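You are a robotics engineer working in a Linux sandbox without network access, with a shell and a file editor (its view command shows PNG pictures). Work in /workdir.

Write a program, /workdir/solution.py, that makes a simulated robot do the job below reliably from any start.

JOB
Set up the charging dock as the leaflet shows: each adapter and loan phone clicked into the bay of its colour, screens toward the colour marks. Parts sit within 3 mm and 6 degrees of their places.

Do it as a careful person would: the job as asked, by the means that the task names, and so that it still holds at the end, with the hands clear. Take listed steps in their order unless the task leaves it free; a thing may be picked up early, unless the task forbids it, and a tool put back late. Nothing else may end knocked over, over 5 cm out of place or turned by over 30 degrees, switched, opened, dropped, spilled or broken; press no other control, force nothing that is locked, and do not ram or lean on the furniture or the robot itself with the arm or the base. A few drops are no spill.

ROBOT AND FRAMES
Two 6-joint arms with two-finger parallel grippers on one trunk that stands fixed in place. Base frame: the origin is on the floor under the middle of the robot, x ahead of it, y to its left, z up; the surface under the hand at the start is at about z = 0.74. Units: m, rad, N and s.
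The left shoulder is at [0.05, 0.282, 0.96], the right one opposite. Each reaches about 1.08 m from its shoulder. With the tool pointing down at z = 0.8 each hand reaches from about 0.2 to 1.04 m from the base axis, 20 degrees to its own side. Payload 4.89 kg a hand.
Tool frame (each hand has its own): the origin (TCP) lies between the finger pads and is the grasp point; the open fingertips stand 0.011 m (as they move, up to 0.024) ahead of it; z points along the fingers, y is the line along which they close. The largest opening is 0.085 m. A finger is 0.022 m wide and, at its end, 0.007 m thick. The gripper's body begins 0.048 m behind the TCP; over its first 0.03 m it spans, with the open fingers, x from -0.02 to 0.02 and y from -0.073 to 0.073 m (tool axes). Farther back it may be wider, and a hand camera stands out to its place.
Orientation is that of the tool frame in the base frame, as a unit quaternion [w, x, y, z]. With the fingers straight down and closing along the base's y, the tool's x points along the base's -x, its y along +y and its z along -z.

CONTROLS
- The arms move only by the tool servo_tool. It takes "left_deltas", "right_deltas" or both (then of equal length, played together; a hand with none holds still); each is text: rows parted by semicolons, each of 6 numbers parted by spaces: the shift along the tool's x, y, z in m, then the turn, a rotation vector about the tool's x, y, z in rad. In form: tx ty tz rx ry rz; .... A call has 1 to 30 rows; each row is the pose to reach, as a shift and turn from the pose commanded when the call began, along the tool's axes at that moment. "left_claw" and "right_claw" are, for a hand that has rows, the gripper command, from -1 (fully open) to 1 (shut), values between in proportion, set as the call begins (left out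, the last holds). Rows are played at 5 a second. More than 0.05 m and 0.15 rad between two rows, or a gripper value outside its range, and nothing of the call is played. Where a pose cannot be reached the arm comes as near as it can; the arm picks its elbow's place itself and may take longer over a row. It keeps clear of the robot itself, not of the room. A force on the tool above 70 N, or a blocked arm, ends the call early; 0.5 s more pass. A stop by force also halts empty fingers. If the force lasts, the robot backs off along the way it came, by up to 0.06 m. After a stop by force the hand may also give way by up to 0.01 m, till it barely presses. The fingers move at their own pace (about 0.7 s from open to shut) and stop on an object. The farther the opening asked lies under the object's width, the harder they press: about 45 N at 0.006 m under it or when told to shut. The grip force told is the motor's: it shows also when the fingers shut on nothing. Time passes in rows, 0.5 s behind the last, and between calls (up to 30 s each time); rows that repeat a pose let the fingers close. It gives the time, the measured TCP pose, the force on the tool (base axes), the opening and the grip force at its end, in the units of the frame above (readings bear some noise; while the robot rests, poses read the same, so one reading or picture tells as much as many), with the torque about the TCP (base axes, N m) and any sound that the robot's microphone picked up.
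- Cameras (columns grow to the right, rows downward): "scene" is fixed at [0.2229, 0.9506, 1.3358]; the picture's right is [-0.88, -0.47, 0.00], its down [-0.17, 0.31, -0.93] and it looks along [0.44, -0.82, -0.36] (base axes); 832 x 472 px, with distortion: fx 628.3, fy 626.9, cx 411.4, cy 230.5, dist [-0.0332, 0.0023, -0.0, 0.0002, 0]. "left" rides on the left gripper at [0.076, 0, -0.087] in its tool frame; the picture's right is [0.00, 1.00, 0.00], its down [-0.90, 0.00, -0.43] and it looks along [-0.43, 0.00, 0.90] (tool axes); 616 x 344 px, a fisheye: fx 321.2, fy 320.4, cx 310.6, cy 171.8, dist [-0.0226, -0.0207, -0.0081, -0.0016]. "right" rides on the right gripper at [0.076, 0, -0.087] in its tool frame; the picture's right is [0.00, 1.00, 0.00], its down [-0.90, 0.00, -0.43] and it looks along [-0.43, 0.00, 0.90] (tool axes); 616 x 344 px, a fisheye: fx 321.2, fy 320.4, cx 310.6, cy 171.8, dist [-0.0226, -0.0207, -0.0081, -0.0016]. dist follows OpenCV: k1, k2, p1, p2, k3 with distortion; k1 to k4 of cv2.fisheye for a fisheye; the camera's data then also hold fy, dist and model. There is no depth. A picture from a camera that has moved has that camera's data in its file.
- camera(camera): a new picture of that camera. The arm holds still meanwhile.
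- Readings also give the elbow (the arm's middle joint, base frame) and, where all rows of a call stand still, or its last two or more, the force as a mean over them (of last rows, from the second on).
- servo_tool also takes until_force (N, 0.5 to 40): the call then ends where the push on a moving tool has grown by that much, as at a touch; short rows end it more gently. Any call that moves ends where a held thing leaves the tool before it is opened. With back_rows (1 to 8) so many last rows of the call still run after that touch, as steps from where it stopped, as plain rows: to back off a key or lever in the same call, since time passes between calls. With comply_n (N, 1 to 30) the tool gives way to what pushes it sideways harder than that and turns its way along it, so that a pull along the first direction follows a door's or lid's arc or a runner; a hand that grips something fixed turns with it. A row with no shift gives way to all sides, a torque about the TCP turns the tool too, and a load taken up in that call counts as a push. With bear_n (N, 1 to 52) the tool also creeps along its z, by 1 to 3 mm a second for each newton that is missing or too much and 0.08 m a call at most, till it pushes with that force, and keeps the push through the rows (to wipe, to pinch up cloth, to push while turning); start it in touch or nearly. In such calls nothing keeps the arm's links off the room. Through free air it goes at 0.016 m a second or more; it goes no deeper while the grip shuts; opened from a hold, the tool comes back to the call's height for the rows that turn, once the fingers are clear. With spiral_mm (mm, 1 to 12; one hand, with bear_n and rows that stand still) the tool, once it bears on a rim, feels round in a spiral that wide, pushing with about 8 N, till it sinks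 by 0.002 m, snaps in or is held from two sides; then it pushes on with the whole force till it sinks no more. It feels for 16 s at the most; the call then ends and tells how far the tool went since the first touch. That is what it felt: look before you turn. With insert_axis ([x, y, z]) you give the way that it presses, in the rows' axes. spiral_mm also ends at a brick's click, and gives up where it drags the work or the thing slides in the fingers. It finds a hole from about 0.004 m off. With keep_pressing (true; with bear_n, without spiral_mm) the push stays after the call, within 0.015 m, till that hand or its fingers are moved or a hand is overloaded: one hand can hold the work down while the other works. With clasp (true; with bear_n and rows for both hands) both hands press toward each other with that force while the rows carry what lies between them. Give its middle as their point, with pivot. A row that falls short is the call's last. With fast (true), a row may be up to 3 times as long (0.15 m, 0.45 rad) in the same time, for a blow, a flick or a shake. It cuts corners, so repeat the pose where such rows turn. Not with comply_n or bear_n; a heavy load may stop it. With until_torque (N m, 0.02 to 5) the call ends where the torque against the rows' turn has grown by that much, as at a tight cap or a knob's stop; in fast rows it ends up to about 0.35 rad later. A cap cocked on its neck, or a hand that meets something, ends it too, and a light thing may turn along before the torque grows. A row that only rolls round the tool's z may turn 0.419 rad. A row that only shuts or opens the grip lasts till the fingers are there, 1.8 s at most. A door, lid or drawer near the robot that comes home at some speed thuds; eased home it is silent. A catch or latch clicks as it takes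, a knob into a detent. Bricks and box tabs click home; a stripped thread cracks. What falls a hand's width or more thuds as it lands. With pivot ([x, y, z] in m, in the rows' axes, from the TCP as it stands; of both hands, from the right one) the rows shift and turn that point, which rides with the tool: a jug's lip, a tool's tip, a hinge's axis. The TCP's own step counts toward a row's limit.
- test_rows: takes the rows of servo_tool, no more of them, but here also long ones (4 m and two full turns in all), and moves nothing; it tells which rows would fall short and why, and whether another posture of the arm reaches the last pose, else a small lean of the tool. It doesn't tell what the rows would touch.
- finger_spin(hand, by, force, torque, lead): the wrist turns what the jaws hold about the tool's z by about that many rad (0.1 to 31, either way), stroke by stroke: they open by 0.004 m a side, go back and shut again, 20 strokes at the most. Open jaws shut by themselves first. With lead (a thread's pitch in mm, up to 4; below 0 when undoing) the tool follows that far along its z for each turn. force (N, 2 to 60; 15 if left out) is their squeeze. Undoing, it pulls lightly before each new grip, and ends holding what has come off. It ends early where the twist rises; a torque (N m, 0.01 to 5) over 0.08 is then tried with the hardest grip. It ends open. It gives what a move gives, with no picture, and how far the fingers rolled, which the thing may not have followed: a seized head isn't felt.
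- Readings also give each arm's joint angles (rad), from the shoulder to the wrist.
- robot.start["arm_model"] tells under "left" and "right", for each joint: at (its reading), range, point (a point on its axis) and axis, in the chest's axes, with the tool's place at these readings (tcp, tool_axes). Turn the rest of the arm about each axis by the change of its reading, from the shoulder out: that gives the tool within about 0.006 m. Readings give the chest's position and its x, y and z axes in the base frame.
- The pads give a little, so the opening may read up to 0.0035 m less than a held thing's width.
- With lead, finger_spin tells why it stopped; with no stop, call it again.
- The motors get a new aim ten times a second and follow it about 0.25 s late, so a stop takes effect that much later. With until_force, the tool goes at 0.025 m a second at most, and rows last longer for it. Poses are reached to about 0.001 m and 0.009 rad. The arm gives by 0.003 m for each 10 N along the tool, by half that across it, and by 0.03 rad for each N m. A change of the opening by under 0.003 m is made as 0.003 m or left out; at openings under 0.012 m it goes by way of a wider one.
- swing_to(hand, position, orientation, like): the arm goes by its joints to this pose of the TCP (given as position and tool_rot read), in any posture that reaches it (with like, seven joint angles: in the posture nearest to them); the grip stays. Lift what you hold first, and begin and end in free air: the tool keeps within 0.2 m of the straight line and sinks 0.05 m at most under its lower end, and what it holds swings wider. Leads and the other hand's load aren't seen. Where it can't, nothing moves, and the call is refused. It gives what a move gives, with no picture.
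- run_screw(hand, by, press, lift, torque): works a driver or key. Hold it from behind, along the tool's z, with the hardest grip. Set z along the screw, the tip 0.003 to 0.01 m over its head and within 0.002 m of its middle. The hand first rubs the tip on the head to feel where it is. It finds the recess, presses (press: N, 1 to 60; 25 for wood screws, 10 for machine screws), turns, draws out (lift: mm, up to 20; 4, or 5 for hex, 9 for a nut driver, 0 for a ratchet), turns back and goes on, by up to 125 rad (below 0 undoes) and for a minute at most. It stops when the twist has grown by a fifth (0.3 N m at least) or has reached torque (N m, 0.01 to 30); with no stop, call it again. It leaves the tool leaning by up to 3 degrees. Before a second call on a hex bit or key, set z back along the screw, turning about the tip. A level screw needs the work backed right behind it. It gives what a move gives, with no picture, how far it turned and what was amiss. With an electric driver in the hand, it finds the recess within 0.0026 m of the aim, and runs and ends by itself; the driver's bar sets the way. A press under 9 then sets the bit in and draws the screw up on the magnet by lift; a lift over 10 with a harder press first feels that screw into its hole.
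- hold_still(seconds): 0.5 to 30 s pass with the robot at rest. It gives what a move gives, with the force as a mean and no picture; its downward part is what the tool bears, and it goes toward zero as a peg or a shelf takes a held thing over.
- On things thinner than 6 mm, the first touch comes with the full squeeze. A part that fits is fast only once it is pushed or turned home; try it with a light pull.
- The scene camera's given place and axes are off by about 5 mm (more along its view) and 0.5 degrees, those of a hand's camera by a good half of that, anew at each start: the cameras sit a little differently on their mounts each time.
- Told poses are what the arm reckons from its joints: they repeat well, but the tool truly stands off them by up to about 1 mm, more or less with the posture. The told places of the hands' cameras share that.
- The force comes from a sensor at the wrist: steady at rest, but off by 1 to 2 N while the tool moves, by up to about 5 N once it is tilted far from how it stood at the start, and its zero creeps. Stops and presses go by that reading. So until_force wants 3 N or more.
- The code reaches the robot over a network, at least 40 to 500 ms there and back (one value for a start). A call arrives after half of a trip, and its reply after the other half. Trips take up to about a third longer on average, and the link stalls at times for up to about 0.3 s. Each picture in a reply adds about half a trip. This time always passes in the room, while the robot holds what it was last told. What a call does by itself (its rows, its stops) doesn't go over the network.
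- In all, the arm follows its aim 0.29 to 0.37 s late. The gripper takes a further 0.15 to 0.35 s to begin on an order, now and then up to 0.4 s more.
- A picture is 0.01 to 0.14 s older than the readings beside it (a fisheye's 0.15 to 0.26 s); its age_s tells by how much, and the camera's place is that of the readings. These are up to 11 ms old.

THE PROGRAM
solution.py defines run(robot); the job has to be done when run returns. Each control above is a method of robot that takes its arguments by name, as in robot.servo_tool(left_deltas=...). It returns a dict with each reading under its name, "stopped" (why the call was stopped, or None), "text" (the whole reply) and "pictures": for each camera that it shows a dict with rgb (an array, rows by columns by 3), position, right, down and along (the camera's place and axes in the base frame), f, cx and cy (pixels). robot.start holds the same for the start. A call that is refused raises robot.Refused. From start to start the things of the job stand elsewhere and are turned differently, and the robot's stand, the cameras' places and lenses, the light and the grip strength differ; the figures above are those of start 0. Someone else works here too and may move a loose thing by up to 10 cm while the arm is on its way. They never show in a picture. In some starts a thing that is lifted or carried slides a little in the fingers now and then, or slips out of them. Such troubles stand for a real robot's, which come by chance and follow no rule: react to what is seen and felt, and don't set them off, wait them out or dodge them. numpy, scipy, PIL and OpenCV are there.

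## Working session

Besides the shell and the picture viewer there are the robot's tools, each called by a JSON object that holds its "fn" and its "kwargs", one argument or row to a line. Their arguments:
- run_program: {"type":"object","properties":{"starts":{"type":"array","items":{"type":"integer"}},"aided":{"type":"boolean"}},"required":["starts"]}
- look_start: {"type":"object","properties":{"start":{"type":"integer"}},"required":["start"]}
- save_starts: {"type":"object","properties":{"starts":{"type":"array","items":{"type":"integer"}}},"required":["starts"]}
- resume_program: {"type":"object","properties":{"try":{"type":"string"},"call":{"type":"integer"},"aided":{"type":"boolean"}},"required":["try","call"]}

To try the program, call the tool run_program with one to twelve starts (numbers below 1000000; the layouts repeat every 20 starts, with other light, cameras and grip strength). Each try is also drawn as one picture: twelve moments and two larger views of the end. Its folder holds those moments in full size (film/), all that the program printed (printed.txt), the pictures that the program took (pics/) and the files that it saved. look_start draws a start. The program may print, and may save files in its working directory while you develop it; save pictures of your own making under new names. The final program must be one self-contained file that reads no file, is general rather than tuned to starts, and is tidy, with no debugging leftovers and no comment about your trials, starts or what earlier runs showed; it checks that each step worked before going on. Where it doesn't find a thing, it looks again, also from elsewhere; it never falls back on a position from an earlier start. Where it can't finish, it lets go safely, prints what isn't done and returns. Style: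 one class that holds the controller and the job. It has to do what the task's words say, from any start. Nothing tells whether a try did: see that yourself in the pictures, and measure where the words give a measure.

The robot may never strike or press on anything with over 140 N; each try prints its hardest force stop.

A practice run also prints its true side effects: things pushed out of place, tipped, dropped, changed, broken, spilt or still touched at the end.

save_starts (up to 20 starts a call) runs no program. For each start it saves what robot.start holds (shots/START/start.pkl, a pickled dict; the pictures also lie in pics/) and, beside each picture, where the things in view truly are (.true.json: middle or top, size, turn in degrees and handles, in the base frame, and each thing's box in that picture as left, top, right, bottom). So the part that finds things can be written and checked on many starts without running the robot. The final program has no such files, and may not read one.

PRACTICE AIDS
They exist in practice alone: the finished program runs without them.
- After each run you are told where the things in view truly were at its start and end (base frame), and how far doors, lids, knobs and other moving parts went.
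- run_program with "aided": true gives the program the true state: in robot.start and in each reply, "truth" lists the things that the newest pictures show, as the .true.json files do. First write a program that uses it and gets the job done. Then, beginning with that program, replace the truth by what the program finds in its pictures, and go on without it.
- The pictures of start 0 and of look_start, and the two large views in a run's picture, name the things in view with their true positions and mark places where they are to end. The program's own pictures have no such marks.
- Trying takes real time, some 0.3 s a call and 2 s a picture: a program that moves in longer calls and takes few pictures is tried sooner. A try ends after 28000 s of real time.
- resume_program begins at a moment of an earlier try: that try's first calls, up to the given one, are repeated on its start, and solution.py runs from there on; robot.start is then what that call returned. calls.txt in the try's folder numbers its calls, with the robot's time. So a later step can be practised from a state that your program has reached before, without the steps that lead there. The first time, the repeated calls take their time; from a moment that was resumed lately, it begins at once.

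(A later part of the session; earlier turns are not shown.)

```bash
cd /workdir && cat src/b_vis.py
```

```text
# ---------------------------------------------------------------- vision
DEBUG = []

def make_view(picture, tool, gap, mount):
    """A hand camera's picture with its pose, its colour masks and its gradients."""
    told = np.eye(4)
    u, _, vt = np.linalg.svd(np.array([picture[k] for k in ("right", "down", "along")], float).T)
    told[:3, :3], told[:3, 3] = u @ vt, picture["position"]
    image = np.asarray(picture["rgb"], np.float32)
    smooth = cv2.GaussianBlur(image, (0, 0), 0.8)
    hue, sat, val = cv2.split(cv2.cvtColor(smooth / 255, cv2.COLOR_RGB2HSV))
    blue = (hue > 200) & (hue < 232) & (sat > 0.42) & (val > 0.2)
    light = np.median(val[blue]) if blue.sum() > 500 else 0.8
    masks = {"bench": blue & (val > 0.5 * light),
             "red": ((hue > 325) | (hue < 14)) & (sat > 0.27) & (val > 0.2),
             "yellow": (hue > 39) & (hue < 70) & (sat > 0.22) & (val > 0.3),
             "green": (hue > 95) & (hue < 180) & (sat > 0.2) & (val > 0.2),
             "white": (sat < 0.2) & (val > 0.68 * light),
             "wood": (hue > 18) & (hue < 40) & (sat > 0.28) & (val > 0.18)}
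    slopes = np.stack([cv2.Sobel(smooth, -1, *order, scale=1 / 8) for order in ((1, 0), (0, 1))], -1)
    return SimpleNamespace(told=told, frame=told @ mount, image=image, masks=masks,
                           slopes=slopes, fingers=finger_boxes(tool, gap), lens=np.array(picture["dist"]),
                           focal=np.array([picture["f"], picture["fy"]]),
                           centre=np.array([picture["cx"], picture["cy"]]))


def lens_scale(view, angle):
    return np.polyval(np.r_[view.lens[::-1], 1], np.minimum(angle, 1.2) ** 2)


def project(view, points):
    local = (points - view.frame[:3, 3]) @ view.frame[:3, :3]
    radius = np.hypot(local[..., 0], local[..., 1]) + 1e-12
    angle = np.arctan2(radius, local[..., 2])
    return local[..., :2] * (angle * lens_scale(view, angle) / radius)[..., None] * view.focal + view.centre


def sight_lines(view, pixels):
    flat = (np.asarray(pixels, float) - view.centre) / view.focal
    angle = radius = norm(flat, axis=-1, keepdims=True) + 1e-12
    for _ in range(10):
        angle = radius / lens_scale(view, angle)
    return np.concatenate([flat * np.sin(angle) / radius, np.cos(angle)], -1) @ view.frame[:3, :3].T


def on_level(view, pixels, z):
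    """Where the pixels' lines of sight meet the level z."""
    rays = sight_lines(view, pixels)
    return view.frame[:3, 3] + rays * (z - view.frame[2, 3]) / np.minimum(rays[..., 2:], -0.01)


def in_picture(view, pixels):
    size = np.array(view.image.shape[1::-1])
    return ((pixels > 5) & (pixels < size - 6)).all(-1) & (norm(pixels - view.centre, axis=-1) < 0.49 * size[0])


def in_sight(view, points, boxes=()):
    eye = view.frame[:3, 3]
    free = first_hit(view.fingers + list(boxes), eye, points - eye, -0.4 * MM) >= 1
    return free & in_picture(view, project(view, points))


def lookup(array, pixels):
    index = np.clip(np.rint(pixels).astype(int), 0, np.array(array.shape[1::-1]) - 1)
    return array[index[..., 1], index[..., 0]]


def blobs(view, colour, z):
    """Middle, length and width of each patch of a colour, taken to lie at the level z."""
    mask = cv2.morphologyEx(view.masks[colour].astype(np.uint8), cv2.MORPH_OPEN, np.ones((2, 2), np.uint8))
    for contour in cv2.findContours(mask, cv2.RETR_LIST, cv2.CHAIN_APPROX_NONE)[0]:
        if len(contour) >= 12:
            middle, sides, _ = cv2.minAreaRect(on_level(view, contour[:, 0] - 1, z)[:, :2].astype(np.float32))
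            yield np.r_[middle, z], max(sides), min(sides)


def edge_pixels(view, frames, edges):
    """Where edges fall in the picture, and the unit normals toward their left side."""
    pixels = project(view, apply(frames, edges[:, :3]))
    way = project(view, apply(frames, edges[:, :3] + 1e-4 * edges[:, 3:6])) - pixels
    way /= norm(way, axis=-1, keepdims=True) + 1e-12
    return pixels, way[..., ::-1] * (1, -1)


def contrast(change, mix):
    return np.where(mix.any(-1), np.maximum((change * mix).sum(-1), 0), norm(change, axis=-1))


def edge_strength(view, slopes, frames, edges):
    """From 0 to 1, how plainly the picture has each edge."""
    pixels, normals = edge_pixels(view, frames, edges)
    slopes = lookup(slopes, pixels)
    across = contrast(np.einsum("...ck,...k->...c", slopes, normals), edges[:, 6:])
    along = norm(np.einsum("...ck,...k->...c", slopes, normals[..., ::-1] * (1, -1)), axis=-1)
    return across / (across + 2 * along + 12)


def edge_scores(views, frames, edges, boxes):
    """How well the edges lie on edges in the pictures, for each of some neighbouring poses."""
    total, count = np.zeros(len(frames)), 0
    for view in views:
        shown = edges[in_sight(view, apply(frames[len(frames) // 2], edges[:, :3]), boxes)]
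        total += edge_strength(view, view.slopes, frames, shown).sum(-1)
        count += len(shown)
    return total / max(count, 10)


def find_edges(view, frame, edges, reach):
    """The nearest strong step across each edge: its pixel, its normal and its strength."""
    pixels, normals = edge_pixels(view, frame, edges)
    steps = span(reach + 2.5, 0.25)
    line = pixels[:, None] + normals[:, None] * steps[:, None]
    way = normals[:, None, ::-1] * (1, -1)
    profile = np.mean([cv2.remap(view.image, (line + k * way).astype(np.float32), None, cv2.INTER_LINEAR)
                       for k in range(-2, 3)], 0)
    strength, steps = contrast(profile[:, 4:] - profile[:, :-4], edges[:, None, 6:]), steps[2:-2]
    peaks = (strength >= np.roll(strength, 1, 1)) & (strength >= np.roll(strength, -1, 1)) & (abs(steps) <= reach)
    best = np.argmax(strength * peaks * np.exp(-(steps / reach) ** 2), 1)
    peak = (strength * peaks)[np.arange(len(best)), best]
    weight = np.maximum(strength - 0.6 * peak[:, None], 0) * (abs(steps - steps[best, None]) <= 1.5)
    shift = (weight * steps).sum(1) / (weight.sum(1) + 1e-9)
    return pixels + normals * shift[:, None], normals, peak


def fit_edges(views, frame, edges, boxes, slack, reaches=(3, 2, 1.5)):
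    """Draw a pose onto the pictures' edges, within a slack.

    Returns the pose, the share of the edges in sight that were found, and how many were in sight.
    """
    slack = np.asarray(slack) * np.repeat([MM, DEG], 3)
    shown = [(view, edges[in_sight(view, apply(frame, edges[:, :3]), boxes)]) for view in views]
    shown = [(view, some) for view, some in shown if len(some)]
    if sum(len(some) for _, some in shown) < 15:
        return frame, 0.0, 0

    def misses(change):
        trial = frame @ from_vector(change * slack)
        return np.concatenate([((project(view, apply(trial, some[:, :3])) - pixels) * normals).sum(1)
                               for (view, some), (pixels, normals, _) in zip(shown, found)])

    change = np.zeros(6)
    for reach in reaches:
        found = [find_edges(view, frame @ from_vector(change * slack), some, reach) for view, some in shown]
        strength = np.concatenate([peak for _, _, peak in found])
        miss = misses(change)
        slope = np.array([(misses(change + 0.01 * axis) - miss) / 0.01 for axis in np.eye(6)]).T
        for _ in range(6):
            weight = np.clip((strength - 3) / 12, 0, 1) / (1 + (3 * miss / reach) ** 2)
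            step = -np.linalg.solve(slope.T * weight @ slope + np.eye(6), slope.T @ (weight * miss) + change)
            change, miss = change + step, miss + slope @ step
    return frame @ from_vector(change * slack), np.mean((abs(miss) < 0.9) & (strength > 5)), len(miss)


def find_dock(view):
    """The dock's pose and each colour's place along it, from four marks in an even row."""
    marks = [[middle for middle, length, width in blobs(view, colour, BENCH_Z + DOCK_HEIGHT)
              if abs(length - 0.056) < 0.011 and abs(width - 0.018) < 0.009] for colour in COLOURS]
    for row in map(np.array, product(*marks)):
        places = (np.argsort(np.argsort(row[:, 1])) - 1.5) * BAY_PITCH
        way = places @ row / norm(places @ row)
        if norm(row - row.mean(0) - np.outer(places, way), axis=1).max() < 0.008:
            return pose(*row.mean(0), yaw=np.arctan2(-way[0], way[1])), dict(zip(COLOURS, places))
    return None


def fit_mount(views, dock, edges):
    """How a camera truly sits on its hand, and the dock's pose, from several views of the marks."""
    slack = np.r_[4 * MM, 4 * MM, 6 * MM, [0.5 * DEG] * 3, 0.02, 0.02, 0.02 * MM, 0.1 * DEG, 0.1 * DEG, 0.1]

    def place(change):
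        for view in views:
            view.frame = view.told @ from_vector(change[:6] * slack[:6])
        return dock @ from_vector(change[6:12] * slack[6:])

    def misses(change):
        points = apply(place(change), edges[:, :3])
        return np.concatenate([((project(view, points) - pixels) * normals).sum(1)[good] + change[12]
                               for view, pixels, normals, good in found] + [change])

    change = np.zeros(13)
    for reach in (12, 8, 4, 2):
        frame, found = place(change), []
        for view in views:
            pixels, normals, peak = find_edges(view, frame, edges, reach)
            found.append((view, pixels, normals, (peak > 12) & in_sight(view, apply(frame, edges[:, :3]))))
        change = least_squares(misses, change, loss="soft_l1", f_scale=0.5).x
    return from_vector(change[:6] * slack[:6]), place(change), np.median(abs(misses(change)))


def find_footprints(views, dock, z, colour, inside, yaws, count):
    """Poses at the level z where a patch of this colour and shape is ringed by bare bench.

    inside is a picture of the shape, 2 mm a cell: 1 in it, -1 on bare bench, 0 where either may be.
    """
    xs, ys = np.arange(-0.30, 0.40, 0.002), span(0.6, 0.002)
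    cells = apply(dock, np.stack(np.meshgrid(xs, ys, [z - dock[2, 3]], indexing="ij"), -1).reshape(-1, 3))
    seen, bare, coloured = np.zeros((3, len(cells)))
    for view in views:
        pixels, shown = project(view, cells), in_sight(view, cells)
        seen += shown
        bare += shown & lookup(view.masks["bench"], pixels)
        coloured += shown & lookup(view.masks[colour], pixels)
    evidence = np.where(bare > 0.2 * seen, -1, coloured > 0.2 * seen).astype(np.float32).reshape(len(xs), -1)
    middle = (np.array(inside.shape[::-1]) - 1) / 2
    scores = np.array([cv2.filter2D(evidence, -1, cv2.warpAffine(
        inside, cv2.getRotationMatrix2D(tuple(middle), yaw / DEG, 1), inside.shape[::-1]),
        borderType=cv2.BORDER_CONSTANT) for yaw in yaws]) / abs(inside).sum()
    scores[:, :, abs(ys) > 0.46] = 0
    frames = []
    while len(frames) < count and scores.max() > 0.45:
        k, i, j = np.unravel_index(scores.argmax(), scores.shape)
        frames.append(dock @ pose(xs[i], ys[j], z - dock[2, 3], yaws[k]))
        scores[:, np.hypot(xs[:, None] - xs[i], ys - ys[j]) < 0.12] = 0
    return frames


def find_holders(views, dock):
    x, y = np.abs(np.meshgrid(span(120, 2), span(120, 2), indexing="ij"))
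    inside = 2.0 * ((x < 95) & (y < 39)) - ((x < 107) & (y < 51))
    inside[(abs(y - 39) < 2) & (x < 95)] = 0
    return find_footprints(views, dock, BENCH_Z + HOLDER_FLOOR, "wood", inside.astype(np.float32),
                           span(88, 2) * DEG, 2)


def find_leaflet(views, dock):
    """The middle of the leaflet's lower edge."""
    x, y = np.meshgrid(span(80, 2), span(240, 2), indexing="ij")
    inside = 2.0 * ((x > 0) & (x < 24) & (abs(y) < 210)) - ((x > -14) & (x < 24) & (abs(y) < 234))
    return find_footprints(views, dock, BENCH_Z, "white", inside.astype(np.float32), span(14, 1) * DEG, 1)


def new_part(kind, colour, frame=None, racked=False):
    return SimpleNamespace(kind=kind, colour=colour, frame=frame, racked=racked, bay=None)


def name_of(part):
    return f"{part.colour} {part.kind}" if part.colour else part.kind


def match(views, part, frame, boxes, slack, tries=np.eye(4)[None], pivot=None, **options):
    """Fit a part to the pictures, from the best of some tries round a pose. Tries and slack count from the pivot."""
    pivot = frame if pivot is None else pivot
    inner = inv(pivot) @ frame
    edges = part_edges(part.kind, part.colour)
    edges = np.c_[apply(inner, edges[:, :3]), edges[:, 3:6] @ inner[:3, :3].T, edges[:, 6:]]
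    tries = pivot @ tries
    best = tries[edge_scores(views, tries, edges, boxes + part_boxes(part.kind, tries[len(tries) // 2] @ inner)).argmax()]
    best, quality, count = fit_edges(views, best, edges, boxes + part_boxes(part.kind, best @ inner), slack, **options)
    return SimpleNamespace(frame=best @ inner, quality=quality, weight=count * (quality - 0.4))


def share(views, points, *colours, boxes=()):
    """How often the points that are in sight show one of the colours."""
    hits = np.concatenate([np.any([lookup(view.masks[colour], project(view, points)) for colour in colours], 0)
                           [in_sight(view, points, boxes)] for view in views])
    return hits.sum() / max(len(hits), len(points) / 2)


def top_points(kind, frame):
    return apply(frame, np.array(list(product((-0.2, 0.2), (-0.38, -0.28, 0.28, 0.38), [1]))) * KINDS[kind].size)


def is_gone(views, frame, half):
    """Whether the bench shows through a box."""
    return share(views, box_points(frame, np.maximum(half - 0.005, 0), (7, 5, 3)), "bench") > 0.1


def find_racked(views, holder):
    """The phones and back rests that stand in a holder."""
    slots = [holder @ pose(x) for x in HOLDER_SLOTS]
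    tries = offsets(span(0.006, 0.001), span(0.0045, 0.0015))
    for slot in slots:
        colour = max(COLOURS, key=lambda colour: share(views, top_points("phone", slot), colour))
        for part in (new_part("phone", colour, slot, True), new_part("back rest", None, slot @ pose(pitch=REST_LEAN), True)):
            boxes = holder_boxes(holder) + [part_boxes(part.kind, other)[0] for other in slots if other is not slot]
            fit = match(views, part, part.frame, boxes, STANDING, tries)
            part.frame = fit.frame
            face = box_points(*box(fit.frame, (-2, -2), (-15, 15), (35, 65)), (1, 4, 4))
            filled = (share(views, top_points("phone", fit.frame), colour) if part.colour
                      else 1 - share(views, face, "bench", "wood"))
            if DEBUG: DEBUG.append((part, fit.quality, filled, filled))
            if fit.quality > FAIR_FIT and filled > 0.5:
                yield part
                break


def explain(view, scenery):
    """Note in a view which sort of known thing each pixel should show, and how far off that is."""
    rows, columns = view.image.shape[:2]
    pixels = np.stack(np.meshgrid(np.arange(0.5, columns, 2), np.arange(0.5, rows, 2)), -1)
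    rays, eye = sight_lines(view, pixels.reshape(-1, 2)), view.frame[:3, 3]
    scenery = dict(scenery, other=scenery["other"] + view.fingers)
    depths = {sort: first_hit(boxes, eye, rays, 0.002 * np.array([1, 1, sort == "other"]))
              .reshape(pixels.shape[:2]).repeat(2, 0).repeat(2, 1)[:rows, :columns] for sort, boxes in scenery.items()}
    inside = in_picture(view, np.stack(np.meshgrid(range(columns), range(rows)), -1))
    view.depth = np.min(list(depths.values()), 0, initial=2) * inside
    view.shows = {sort: depth == view.depth for sort, depth in depths.items() if sort != "other"}
    bright, dim = cv2.blur(view.image.max(-1), (3, 3)), cv2.blur(view.image.min(-1), (3, 3))
    view.masks["dock"] = (bright < 1.35 * np.median(np.r_[80, bright[view.shows["dock"]]])) & (bright - dim < 35)


def evidence(view, part):
    """How much each pixel of an explained view speaks for a stray part (up to 1) or against it (-1)."""
    colour = part.colour or "white"
    unlike = set(view.shows) - ({colour} if part.kind == "adapter" else {colour, "dock", "white"})
    bare = view.masks["bench"] | np.any([view.masks[sort] & view.shows[sort] for sort in unlike], 0)
    own = view.masks[colour] & np.any([shown for sort, shown in view.shows.items() if sort != colour], 0)
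    dark = view.masks["dock"] & view.shows["dock"]
    strange = (view.shows["bench"] | view.shows["wood"] | view.shows["dock"]) * (0.3 if part.kind == "adapter" else 1)
    return cv2.GaussianBlur(np.select([bare, own, dark], [-1, 1, -0.2], strange).astype(np.float32), (0, 0), 1)


def support(view, signs, points):
    """The evidence at points in space; none outside the picture or behind known things."""
    pixels = project(view, points)
    return lookup(signs, pixels) * (norm(points - view.frame[:3, 3], axis=-1) < lookup(view.depth, pixels) + 0.006)


def find_spots(views, part, dock, boxes, count):
    """The likeliest places of a stray part: where the views agree on something unknown."""
    axes = np.arange(-0.19, 0.28, 0.004), span(BENCH_HALF, 0.004), np.array([-9, -1, 7, 15, 27, 40]) * MM
    cells = apply(dock, np.stack(np.meshgrid(*axes, indexing="ij"), -1))
    signs = np.array([support(view, evidence(view, part), cells) for view in views])
    agreed = np.maximum(signs.sum(0) / (1.5 + (signs != 0).sum(0)), 0)
    agreed[agreed > 0.1] *= box_distance(boxes, cells[agreed > 0.1]) > 0.002
    scores = cv2.GaussianBlur(agreed, (0, 0), KINDS[part.kind].size[1] / 0.016)
    for _ in range(count):
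        spot = cells.reshape(-1, 3)[scores.argmax()]
        if DEBUG: DEBUG.append((spot, scores.max()))
        yield spot
        scores[norm(cells - spot, axis=-1) < 0.05] = 0


def search_silhouettes(views, part, spot, boxes, level):
    """The few poses near a spot whose silhouettes cover the evidence best: flat on a level, or with none, anyhow."""
    size, (points, normals) = KINDS[part.kind].size, part_skin(part.kind)
    foot, random = pose(z=-size[2] / 2), np.random.default_rng(0)
    rim = outline([size / MM * (0, y, z) / 2 for y, z in ((-1, -1), (1, -1), (1, 1), (-1, 1))], step=size[1] / MM / 5)
    clues = [(view, evidence(view, part), 2 * cv2.blur(view.slopes.reshape(*view.depth.shape, 6), (5, 5))
              .reshape(view.slopes.shape)) for view in views]
    near = [piece for piece in boxes if box_distance([piece], spot) < norm(size) + 0.05]

    def scores(frames):
        skin, total = apply(frames @ foot, points), 0
        outward = normals @ np.swapaxes(frames[..., :3, :3], -1, -2)
        for view, sign, slopes in clues:
            way = view.frame[:3, 3] - skin
            total += (np.maximum((outward * way).sum(-1), 0) / norm(way, axis=-1) * support(view, sign, skin)).mean(-1)
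            if part.kind != "adapter":
                total += 0.3 * edge_strength(view, slopes, frames, rim).mean(-1)
        return total / len(views) + 50 * np.minimum(box_distance(near, skin[..., ::6, :]) + MM, 0).mean(-1)

    free = np.array([1, 1, 0, 0, 0, 1] if level else [1] * 6)
    frames = from_vector(random.normal(0, np.repeat([0.13 * norm(size), 2], 3), (1800, 6)) * free + np.r_[spot, 0, 0, 0])
    if level:
        frames = frames @ ([pose(), pose(pitch=90 * DEG), pose(roll=90 * DEG)] * 600)
        frames[:, 2, 3] = level + abs(frames[:, 2, :3]) @ size / 2
    frames = frames[np.argsort(-np.concatenate([scores(some) for some in np.split(frames, 3)]))]
    for count, scale in zip(np.geomspace(30, 3, 18).round().astype(int), np.geomspace(0.3, 0.02, 18)):
        steps = random.normal(0, scale, (count, 7 * free.sum(), 6)) * np.repeat([0.3 * norm(size), 1], 3)
        steps *= free * (random.random(steps.shape) < 0.5)
        steps[:, 0] = 0
        trials = from_vector(steps) @ frames[:count, None]
        trials[..., :3, 3] = frames[:count, None, :3, 3] + steps[..., :3]
        values = scores(trials)
        frames = trials[np.arange(count), values.argmax(1)][np.argsort(-values.max(1))]
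    if DEBUG: DEBUG.append(('sil', values.max(1), frames @ foot))
    return frames @ foot


def pad_shade(views, frame, boxes):
    """How bright a back rest is where its pad should be, against the same place at its other end."""
    pad = [(-7, y) for y in (-12, 0, 12)] + [(x, y) for x in (-6.3, -5.6) for y in (-18, 18)]
    pad = np.array([(x, y, z) for x, y in pad for z in range(45, 64, 2)]) * MM
    shades = []
    for trial in (frame, frame @ end_over_end("back rest")):
        points, hiding = apply(trial, pad), boxes + part_boxes("back rest", trial)
        shades.append(np.concatenate([lookup(view.image, project(view, points[in_sight(view, points, hiding)]))[:, 2]
                                      for view in views]))
    return np.median(shades[0] + 5) / np.median(shades[1] + 5) if min(map(len, shades)) > 5 else 1


def find_stray(views, part, spot, boxes, seats):
    """The pose of a part near a spot, or None. To lie flat or stand in a seat is likelier than to lean."""
    flips = [flip @ pose(yaw=yaw) for flip in (pose(), end_over_end(part.kind)) for yaw in (0, np.pi)]
    starts, fits = [(seat, GUIDED) for seat in seats], []
    for level in (BENCH_Z, BENCH_Z + DOCK_HEIGHT, None):
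        for frame, flip in product(search_silhouettes(views, part, spot, boxes, level), flips):
            starts.append((set_on(part.kind, frame @ flip, *middle_of(part.kind, frame)[:2], level), STANDING)
                          if level else (frame @ flip, ANYHOW))
    for frame, slack in starts:
        pivot = frame if slack is GUIDED else pose(*middle_of(part.kind, frame))
        tries = offsets(span(0.006, 0.001), span(0.006, 0.001)) if slack is STANDING else offsets()
        fit = match(views, part, frame, boxes, slack, tries, pivot, reaches=(7, 5, 3, 2, 1.5)[2 * (slack is STANDING):])
        fit.weight *= 1 if slack is ANYHOW else 1.3
        if DEBUG: DEBUG.append(('fit', slack, fit))
        if fit.quality > GOOD_FIT and fit.frame[2, 2] > -0.9:
            fits.append(fit)
    if not fits:
        return None
    frame = max(fits, key=lambda fit: fit.weight).frame
    if part.kind == "back rest" and pad_shade(views, frame, boxes) > 1:
        return frame @ end_over_end(part.kind)
    return frame
```

```bash
cd /workdir && sed -n 1,290p src/c_job.py
```

```text
# ---------------------------------------------------------------- the job

class DockJob:
    """Drives the arms and does the job. A step that doesn't work raises RuntimeError."""

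    def __init__(self, robot):
        self.robot = robot
        self.state = dict(robot.start)
        self.mounts, self.last_seen = {}, {}
        self.dock, self.bays = None, {}
        self.holders, self.leaflets, self.parts = [], [], []
        self.hand = "left"
        self.held = self.grasp = self.origin = None
        self.clicked = False
        self.surveys = 0
        self.setbacks, self.errand = Counter(), None

    # ------------------------------------------------------------ the working hand

    def pose_of(self, hand):
        turn = Rotation.from_quat(np.roll(self.state[f"{hand}_tool_rot"], -1))
        return from_vector(np.r_[self.state[f"{hand}_position"], turn.as_rotvec()])

    @property
    def tool(self):
        return self.pose_of(self.hand)

    @property
    def gap(self):
        return self.state[f"{self.hand}_finger_gap"]

    def servo(self, rows, claw=None, **options):
        """Play rows, and tell whether they ran to their end."""
        options[f"{self.hand}_deltas"] = "; ".join(" ".join(f"{value:.5f}" for value in row) for row in rows)
        if claw is not None:
            options[f"{self.hand}_claw"] = float(claw)
        self.state.update(self.robot.servo_tool(**options))
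        self.clicked |= any(line.startswith("heard") and ("snap" in line or "click" in line)
                            for line in self.state["text"].splitlines())
        if self.held:
            self.held.frame = self.tool @ inv(self.grasp)
            if self.gap < 0.002 or "left the tool" in (self.state["stopped"] or ""):
                self.lose(self.held, "slipped out of the fingers")
        return not self.state["stopped"]

    def lose(self, part, reason):
        self.held = None
        self.parts = [other for other in self.parts if other is not part]
        self.last_seen[name_of(part)] = [middle_of(part.kind, part.frame)]
        raise RuntimeError(f"the {name_of(part)} {reason}")

    def follow(self, poses, **options):
        return all(self.servo([to_vector(inv(self.tool) @ frame) for frame in poses[first:first + 30]], **options)
                   for first in range(0, len(poses), 30))

    def move(self, goal, step=0.01, **options):
        return self.follow([*line(self.tool, goal, step), goal], **options)

    def open_to(self, gap):
        if abs(self.gap - gap) > 0.003:
            self.servo(np.zeros((1, 6)), claw=max(-1, 1 - 2 * gap / WIDEST))

    def look(self, hand=None):
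        hand = hand or self.hand
        picture = self.robot.camera(camera=hand)["pictures"][hand]
        return make_view(picture, self.pose_of(hand), self.state[f"{hand}_finger_gap"], self.mounts.get(hand, pose()))

    # ------------------------------------------------------------ free ways

    def scenery(self, without=None):
        """Boxes round all that is known, sorted by how it looks."""
        other = room_boxes(self.dock) + [piece for frame in self.leaflets for piece in leaflet_boxes(frame)]
        other += [piece for part in self.parts if part is not without for piece in part_boxes(part.kind, part.frame)]
        marks = {colour: [box(self.dock @ pose(y=y), (-8, 8), (-27, 27), (0, 0.1))] for colour, y in self.bays.items()}
        return dict(marks, other=other, dock=dock_boxes(self.dock),
                    wood=[piece for frame in self.holders for piece in holder_boxes(frame)],
                    bench=[box(self.dock, (-184, 400), (-1000, 1000), (-60, -14))])

    def obstacles(self, without=None):
        if self.dock is None:
            return [box(pose(z=BENCH_Z), (300, 1200), (-1000, 1000), (0, 200))]
        return sum(self.scenery(without).values(), [])

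    def route(self, goal):
        """Legs of tool poses that lead clear of everything to the goal, or None."""
        ends = np.array([posture(self.hand, self.tool), posture(self.hand, goal)])
        spheres, boxes = hand_spheres(self.gap), self.obstacles(self.held)
        if self.held:
            spheres = np.vstack([spheres, np.pad(part_points(self.held.kind, inv(self.grasp)), ((0, 0), (0, 1)))])
        room = clearance(self.hand, ends, spheres, boxes)
        if not in_reach(ends[1]) or room[1] < 0.004:
            return None
        ways = [up + down[::-1] for up, down in product(ways_up(self.hand, self.tool), ways_up(self.hand, goal))]
        ways.sort(key=lambda stops: len(stops) + 20 * abs(np.diff(stops, axis=0)[:, 1]).sum())
        for margin, stops in product((0.018, 0.006), ways):
            path = np.vstack([sweep(self.hand, a, b, 0.01) for a, b in zip(stops, stops[1:])])
            ramp = 0.001 * (np.arange(len(path)) - 2)
            wanted = np.minimum(np.minimum(room[0] + ramp, room[1] + ramp[::-1]), margin)
            if (clearance(self.hand, path, spheres, boxes) > wanted).all():
                step = 0.025 if self.held else 0.038
                return [arm_shape(self.hand, sweep(self.hand, a, b, step))[0] for a, b in zip(stops, stops[1:])]
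        return None

    def travel(self, *goals):
        """Go to the first of the goals that has a free way."""
        legs = next(filter(None, map(self.route, goals)), None)
        if not legs:
            raise RuntimeError(f"there is no free way for the {self.hand} hand")
        for leg in legs:
            if not self.follow([*leg, leg[-1]]) or stride(self.tool, leg[-1]) > 0.015:
                raise RuntimeError(f"the {self.hand} hand was held up on its way")

    def park(self):
        if stride(self.tool, home(self.hand)) > 0.02:
            self.travel(home(self.hand))

    def use(self, hand):
        if hand != self.hand:
            self.park()
            self.hand = hand

    # ------------------------------------------------------------ finding things

    def look_at(self, target, distance, yaw=0, pitch=25):
        """A picture of a point from about this side, or None where the hand can't get there."""
        eyes = (eye_pose(target - (back, 0, 0), distance + away, yaw * turn, pitch + (25 - pitch) * ease)
                for turn, back, ease, away in product((1, 0.6), (0, 0.05, 0.1, 0.2), (0, 0.4), (0, 0.06)))
        eye = next(filter(self.route, eyes), None)
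        if eye is None:
            return None
        self.travel(eye)
        return self.look()

    def look_round(self, sights):
        return list(filter(None, (self.look_at(*sight) for sight in sights)))

    def overview(self):
        view = self.look_at((self.dock @ pose(-0.03, 0.04 * SIDES[self.hand]))[:3, 3], 0.42, pitch=22)
        if view is None:
            raise RuntimeError(f"the {self.hand} hand can't get over the bench")
        return view

    def find_dock(self):
        for hand, (ahead, distance), aside in product(("right", "left"), ((0.8, 0.53), (0.76, 0.47)), (0, 0.1, -0.1)):
            self.use(hand)
            self.travel(eye_pose((ahead, aside, BENCH_Z), distance, pitch=40))
            if found := find_dock(self.look()):
                self.dock, self.bays = found
                self.leaflets = [self.dock @ pose(0.085, y, -DOCK_HEIGHT) for y in (-0.02, 0.14)]
                return
        raise RuntimeError("the dock is not to be seen")

    def scan(self):
        """Pictures of the working hand's half of the bench, from other places each time."""
        shift, views = (0, 0.03, -0.03)[self.surveys % 3], []
        for x, y, pitch in ((-0.09, 0.31, 8), (0.12, 0.31, 22), (0.12, 0.12, 22), (-0.09, 0.10, 8)):
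            x, y, _ = self.dock[:3, 3] + (x - abs(shift), (y + shift) * SIDES[self.hand], 0)
            self.travel(*[eye_pose((x - back, y, BENCH_Z), 0.42, pitch=pitch + lean)
                          for back in (0, 0.05, 0.1, 0.2) for lean in (0, 7, 14)])
            self.open_to(WIDEST)
            views.append(self.look())
        return views

    def calibrate(self, views):
        """See the marks from some more sides, to learn how the camera sits on the hand."""
        target = (self.dock @ pose(y=0.06 * SIDES[self.hand]))[:3, 3]
        views = views + self.look_round([(target, 0.29, -70, 25), (target, 0.30, 0, 40),
                                         (target, 0.29, 70, 25), (target, 0.27, 0, 22)])
        mount, dock, miss = fit_mount(views, self.dock, mark_edges(self.bays))
        if miss > 0.6:
            raise RuntimeError(f"the {self.hand} camera's views of the marks don't agree")
        self.mounts[self.hand], self.dock = mount, dock

    def survey(self):
        """Look over the whole bench, and find all parts that are not yet in the dock."""
        if self.dock is None:
            self.find_dock()
        views = []
        for hand in sorted(SIDES, key=lambda hand: hand != self.hand):
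            self.use(hand)
            views += self.scan()
            if hand not in self.mounts:
                self.calibrate(views[-4:])
        self.surveys += 1
        self.take_stock(views)
        for view in views:
            explain(view, self.scenery())
        for part in self.missing():
            self.search(part, views)

    def take_stock(self, views):
        self.leaflets = find_leaflet(views, self.dock) or self.leaflets
        self.holders = find_holders(views, self.dock)
        self.parts = [part for part in self.parts
                      if part.bay or not part.racked and not is_gone(views, *part_boxes(part.kind, part.frame)[0])]
        for holder in self.holders:
            for part in find_racked(views, holder):
                if name_of(part) in map(name_of, self.missing()) and \
                        all(apart(part.frame, other.frame)[0] > 0.01 for other in self.parts):
                    self.parts.append(part)

    def missing(self):
        wanted = Counter((kind, None if kind == "back rest" else colour) for kind in KINDS for colour in COLOURS)
        wanted.subtract((part.kind, part.colour) for part in self.parts)
        return [new_part(*name) for name in wanted.elements()]

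    def search(self, part, views):
        """Look closely at the likeliest places of a part that is in no holder."""
        distance = 0.19 + 0.7 * KINDS[part.kind].size[2]
        sides = [(-75, 45), (0, 12), (75, 45)]
        if part.kind != "adapter":
            sides += [(55, 68), (0, 68), (-55, 68)]
        best, *others = find_spots(views, part, self.dock, self.obstacles(), 3)
        for spot in [best, *self.last_seen.get(name_of(part), []), *others]:
            if spot[1] * SIDES[self.hand] < -0.05:
                self.use(OTHER[self.hand])
            near = self.look_round((spot, distance, *side) for side in sides)
            for view in near:
                explain(view, self.scenery())
            seats = [seat @ pose(z=0.002, yaw=turn) for turn in (0, np.pi) for bay in self.empty_bays(part.kind)
                     if norm((seat := self.seat(part.kind, bay))[:2, 3] - spot[:2]) < 0.04]
            part.frame = find_stray(near, part, spot, self.obstacles(), seats) if len(near) > 1 else None
            if part.frame is not None:
                self.parts.append(part)
                return

    def has_changed(self):
        """Whether a holder or a loose adapter is no longer where it was seen."""
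        views = [self.overview()]
        boxes = [holder_boxes(frame)[0] for frame in self.holders]
        boxes += [part_boxes(part.kind, part.frame)[0] for part in self.loose("adapter")]
        return any(is_gone(views, *piece) for piece in boxes)

    def see_part(self, part, reach, least):
        """Look at a part that rests near where it was seen last; it is lost if it fits worse than least."""
        tries = offsets(span(reach, 0.0007), span(reach, 0.0007), yaw=span(reach * 20, 2 * DEG))
        pivot = upright(self.tool, middle_of(part.kind, part.frame))
        fit = match([self.look()], part, part.frame, self.obstacles(part), STANDING, tries, pivot)
        if fit.quality < least:
            self.lose(part, "is not where it was")
        if fit.quality > GOOD_FIT:
            part.frame = fit.frame

    def see_held(self, view, anew=False):
        """Find how the part lies in the fingers: as before, unless it has plainly slid."""
        part, boxes = self.held, self.obstacles(self.held)
        pads = self.tool @ pose(z=0.012)
        slides = offsets(z=np.arange(-2, 16, 0.5) * MM, pitch=span(9, 1) * DEG)
        kept = match([view], part, part.frame, boxes, GRIPPED, pivot=upright(self.tool, pads[:3, 3]))
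        slid = match([view], part, part.frame, boxes, SLID, slides, pads, reaches=(5, 3, 2, 1.5))
        plain = slid.quality > kept.quality + 0.05 and misfit(part.kind, kept.frame, slid.frame).mean() > 0.0015
        if slid.quality > GOOD_FIT and (anew or plain):
            kept = slid
        part.frame, self.grasp = kept.frame, inv(kept.frame) @ self.tool

    def see_dock(self, view):
        """The dock's pose as this one picture has it."""
        frame, quality, _ = fit_edges([view], self.dock, mark_edges(self.bays), self.obstacles(), FIXED, (5, 3, 1.5))
        return frame if quality > GOOD_FIT else self.dock

    # ------------------------------------------------------------ planning

    def loose(self, kind):
        return [part for part in self.parts if part.kind == kind and not part.bay]

    def empty_bays(self, kind):
        return [bay for bay in COLOURS if not any(part.kind == kind and part.bay == bay for part in self.parts)]

    def open_bays(self, kind):
        """The bays that are ready for a part of this kind."""
        unready = self.empty_bays("adapter") + self.empty_bays("back rest") if kind == "phone" else []
        return [bay for bay in self.empty_bays(kind) if bay not in unready]

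    def seat(self, kind, bay):
        x, z = KINDS[kind].seat
        return self.dock @ pose(x, self.bays[bay], z)

    def seats(self, part):
        """The bays that a part may go to, the farthest from the shoulders first, with its poses there."""
        bays = sorted(self.open_bays(part.kind), key=lambda bay: abs(self.seat(part.kind, bay)[1, 3]))
        return [(bay, frame) for bay in bays if part.colour in (bay, None)
                for frame in twins(part.kind, self.seat(part.kind, bay))]

    def bay_of(self, part):
        """The bay in which a part already stands as it should, if perhaps not yet pushed home."""
        for bay, seat in self.seats(part):
            distance, angle = apart(seat, part.frame)
            if distance < 0.009 and norm(seat[:2, 3] - part.frame[:2, 3]) < 0.004 and angle < 7 * DEG:
                return bay
        return None
```

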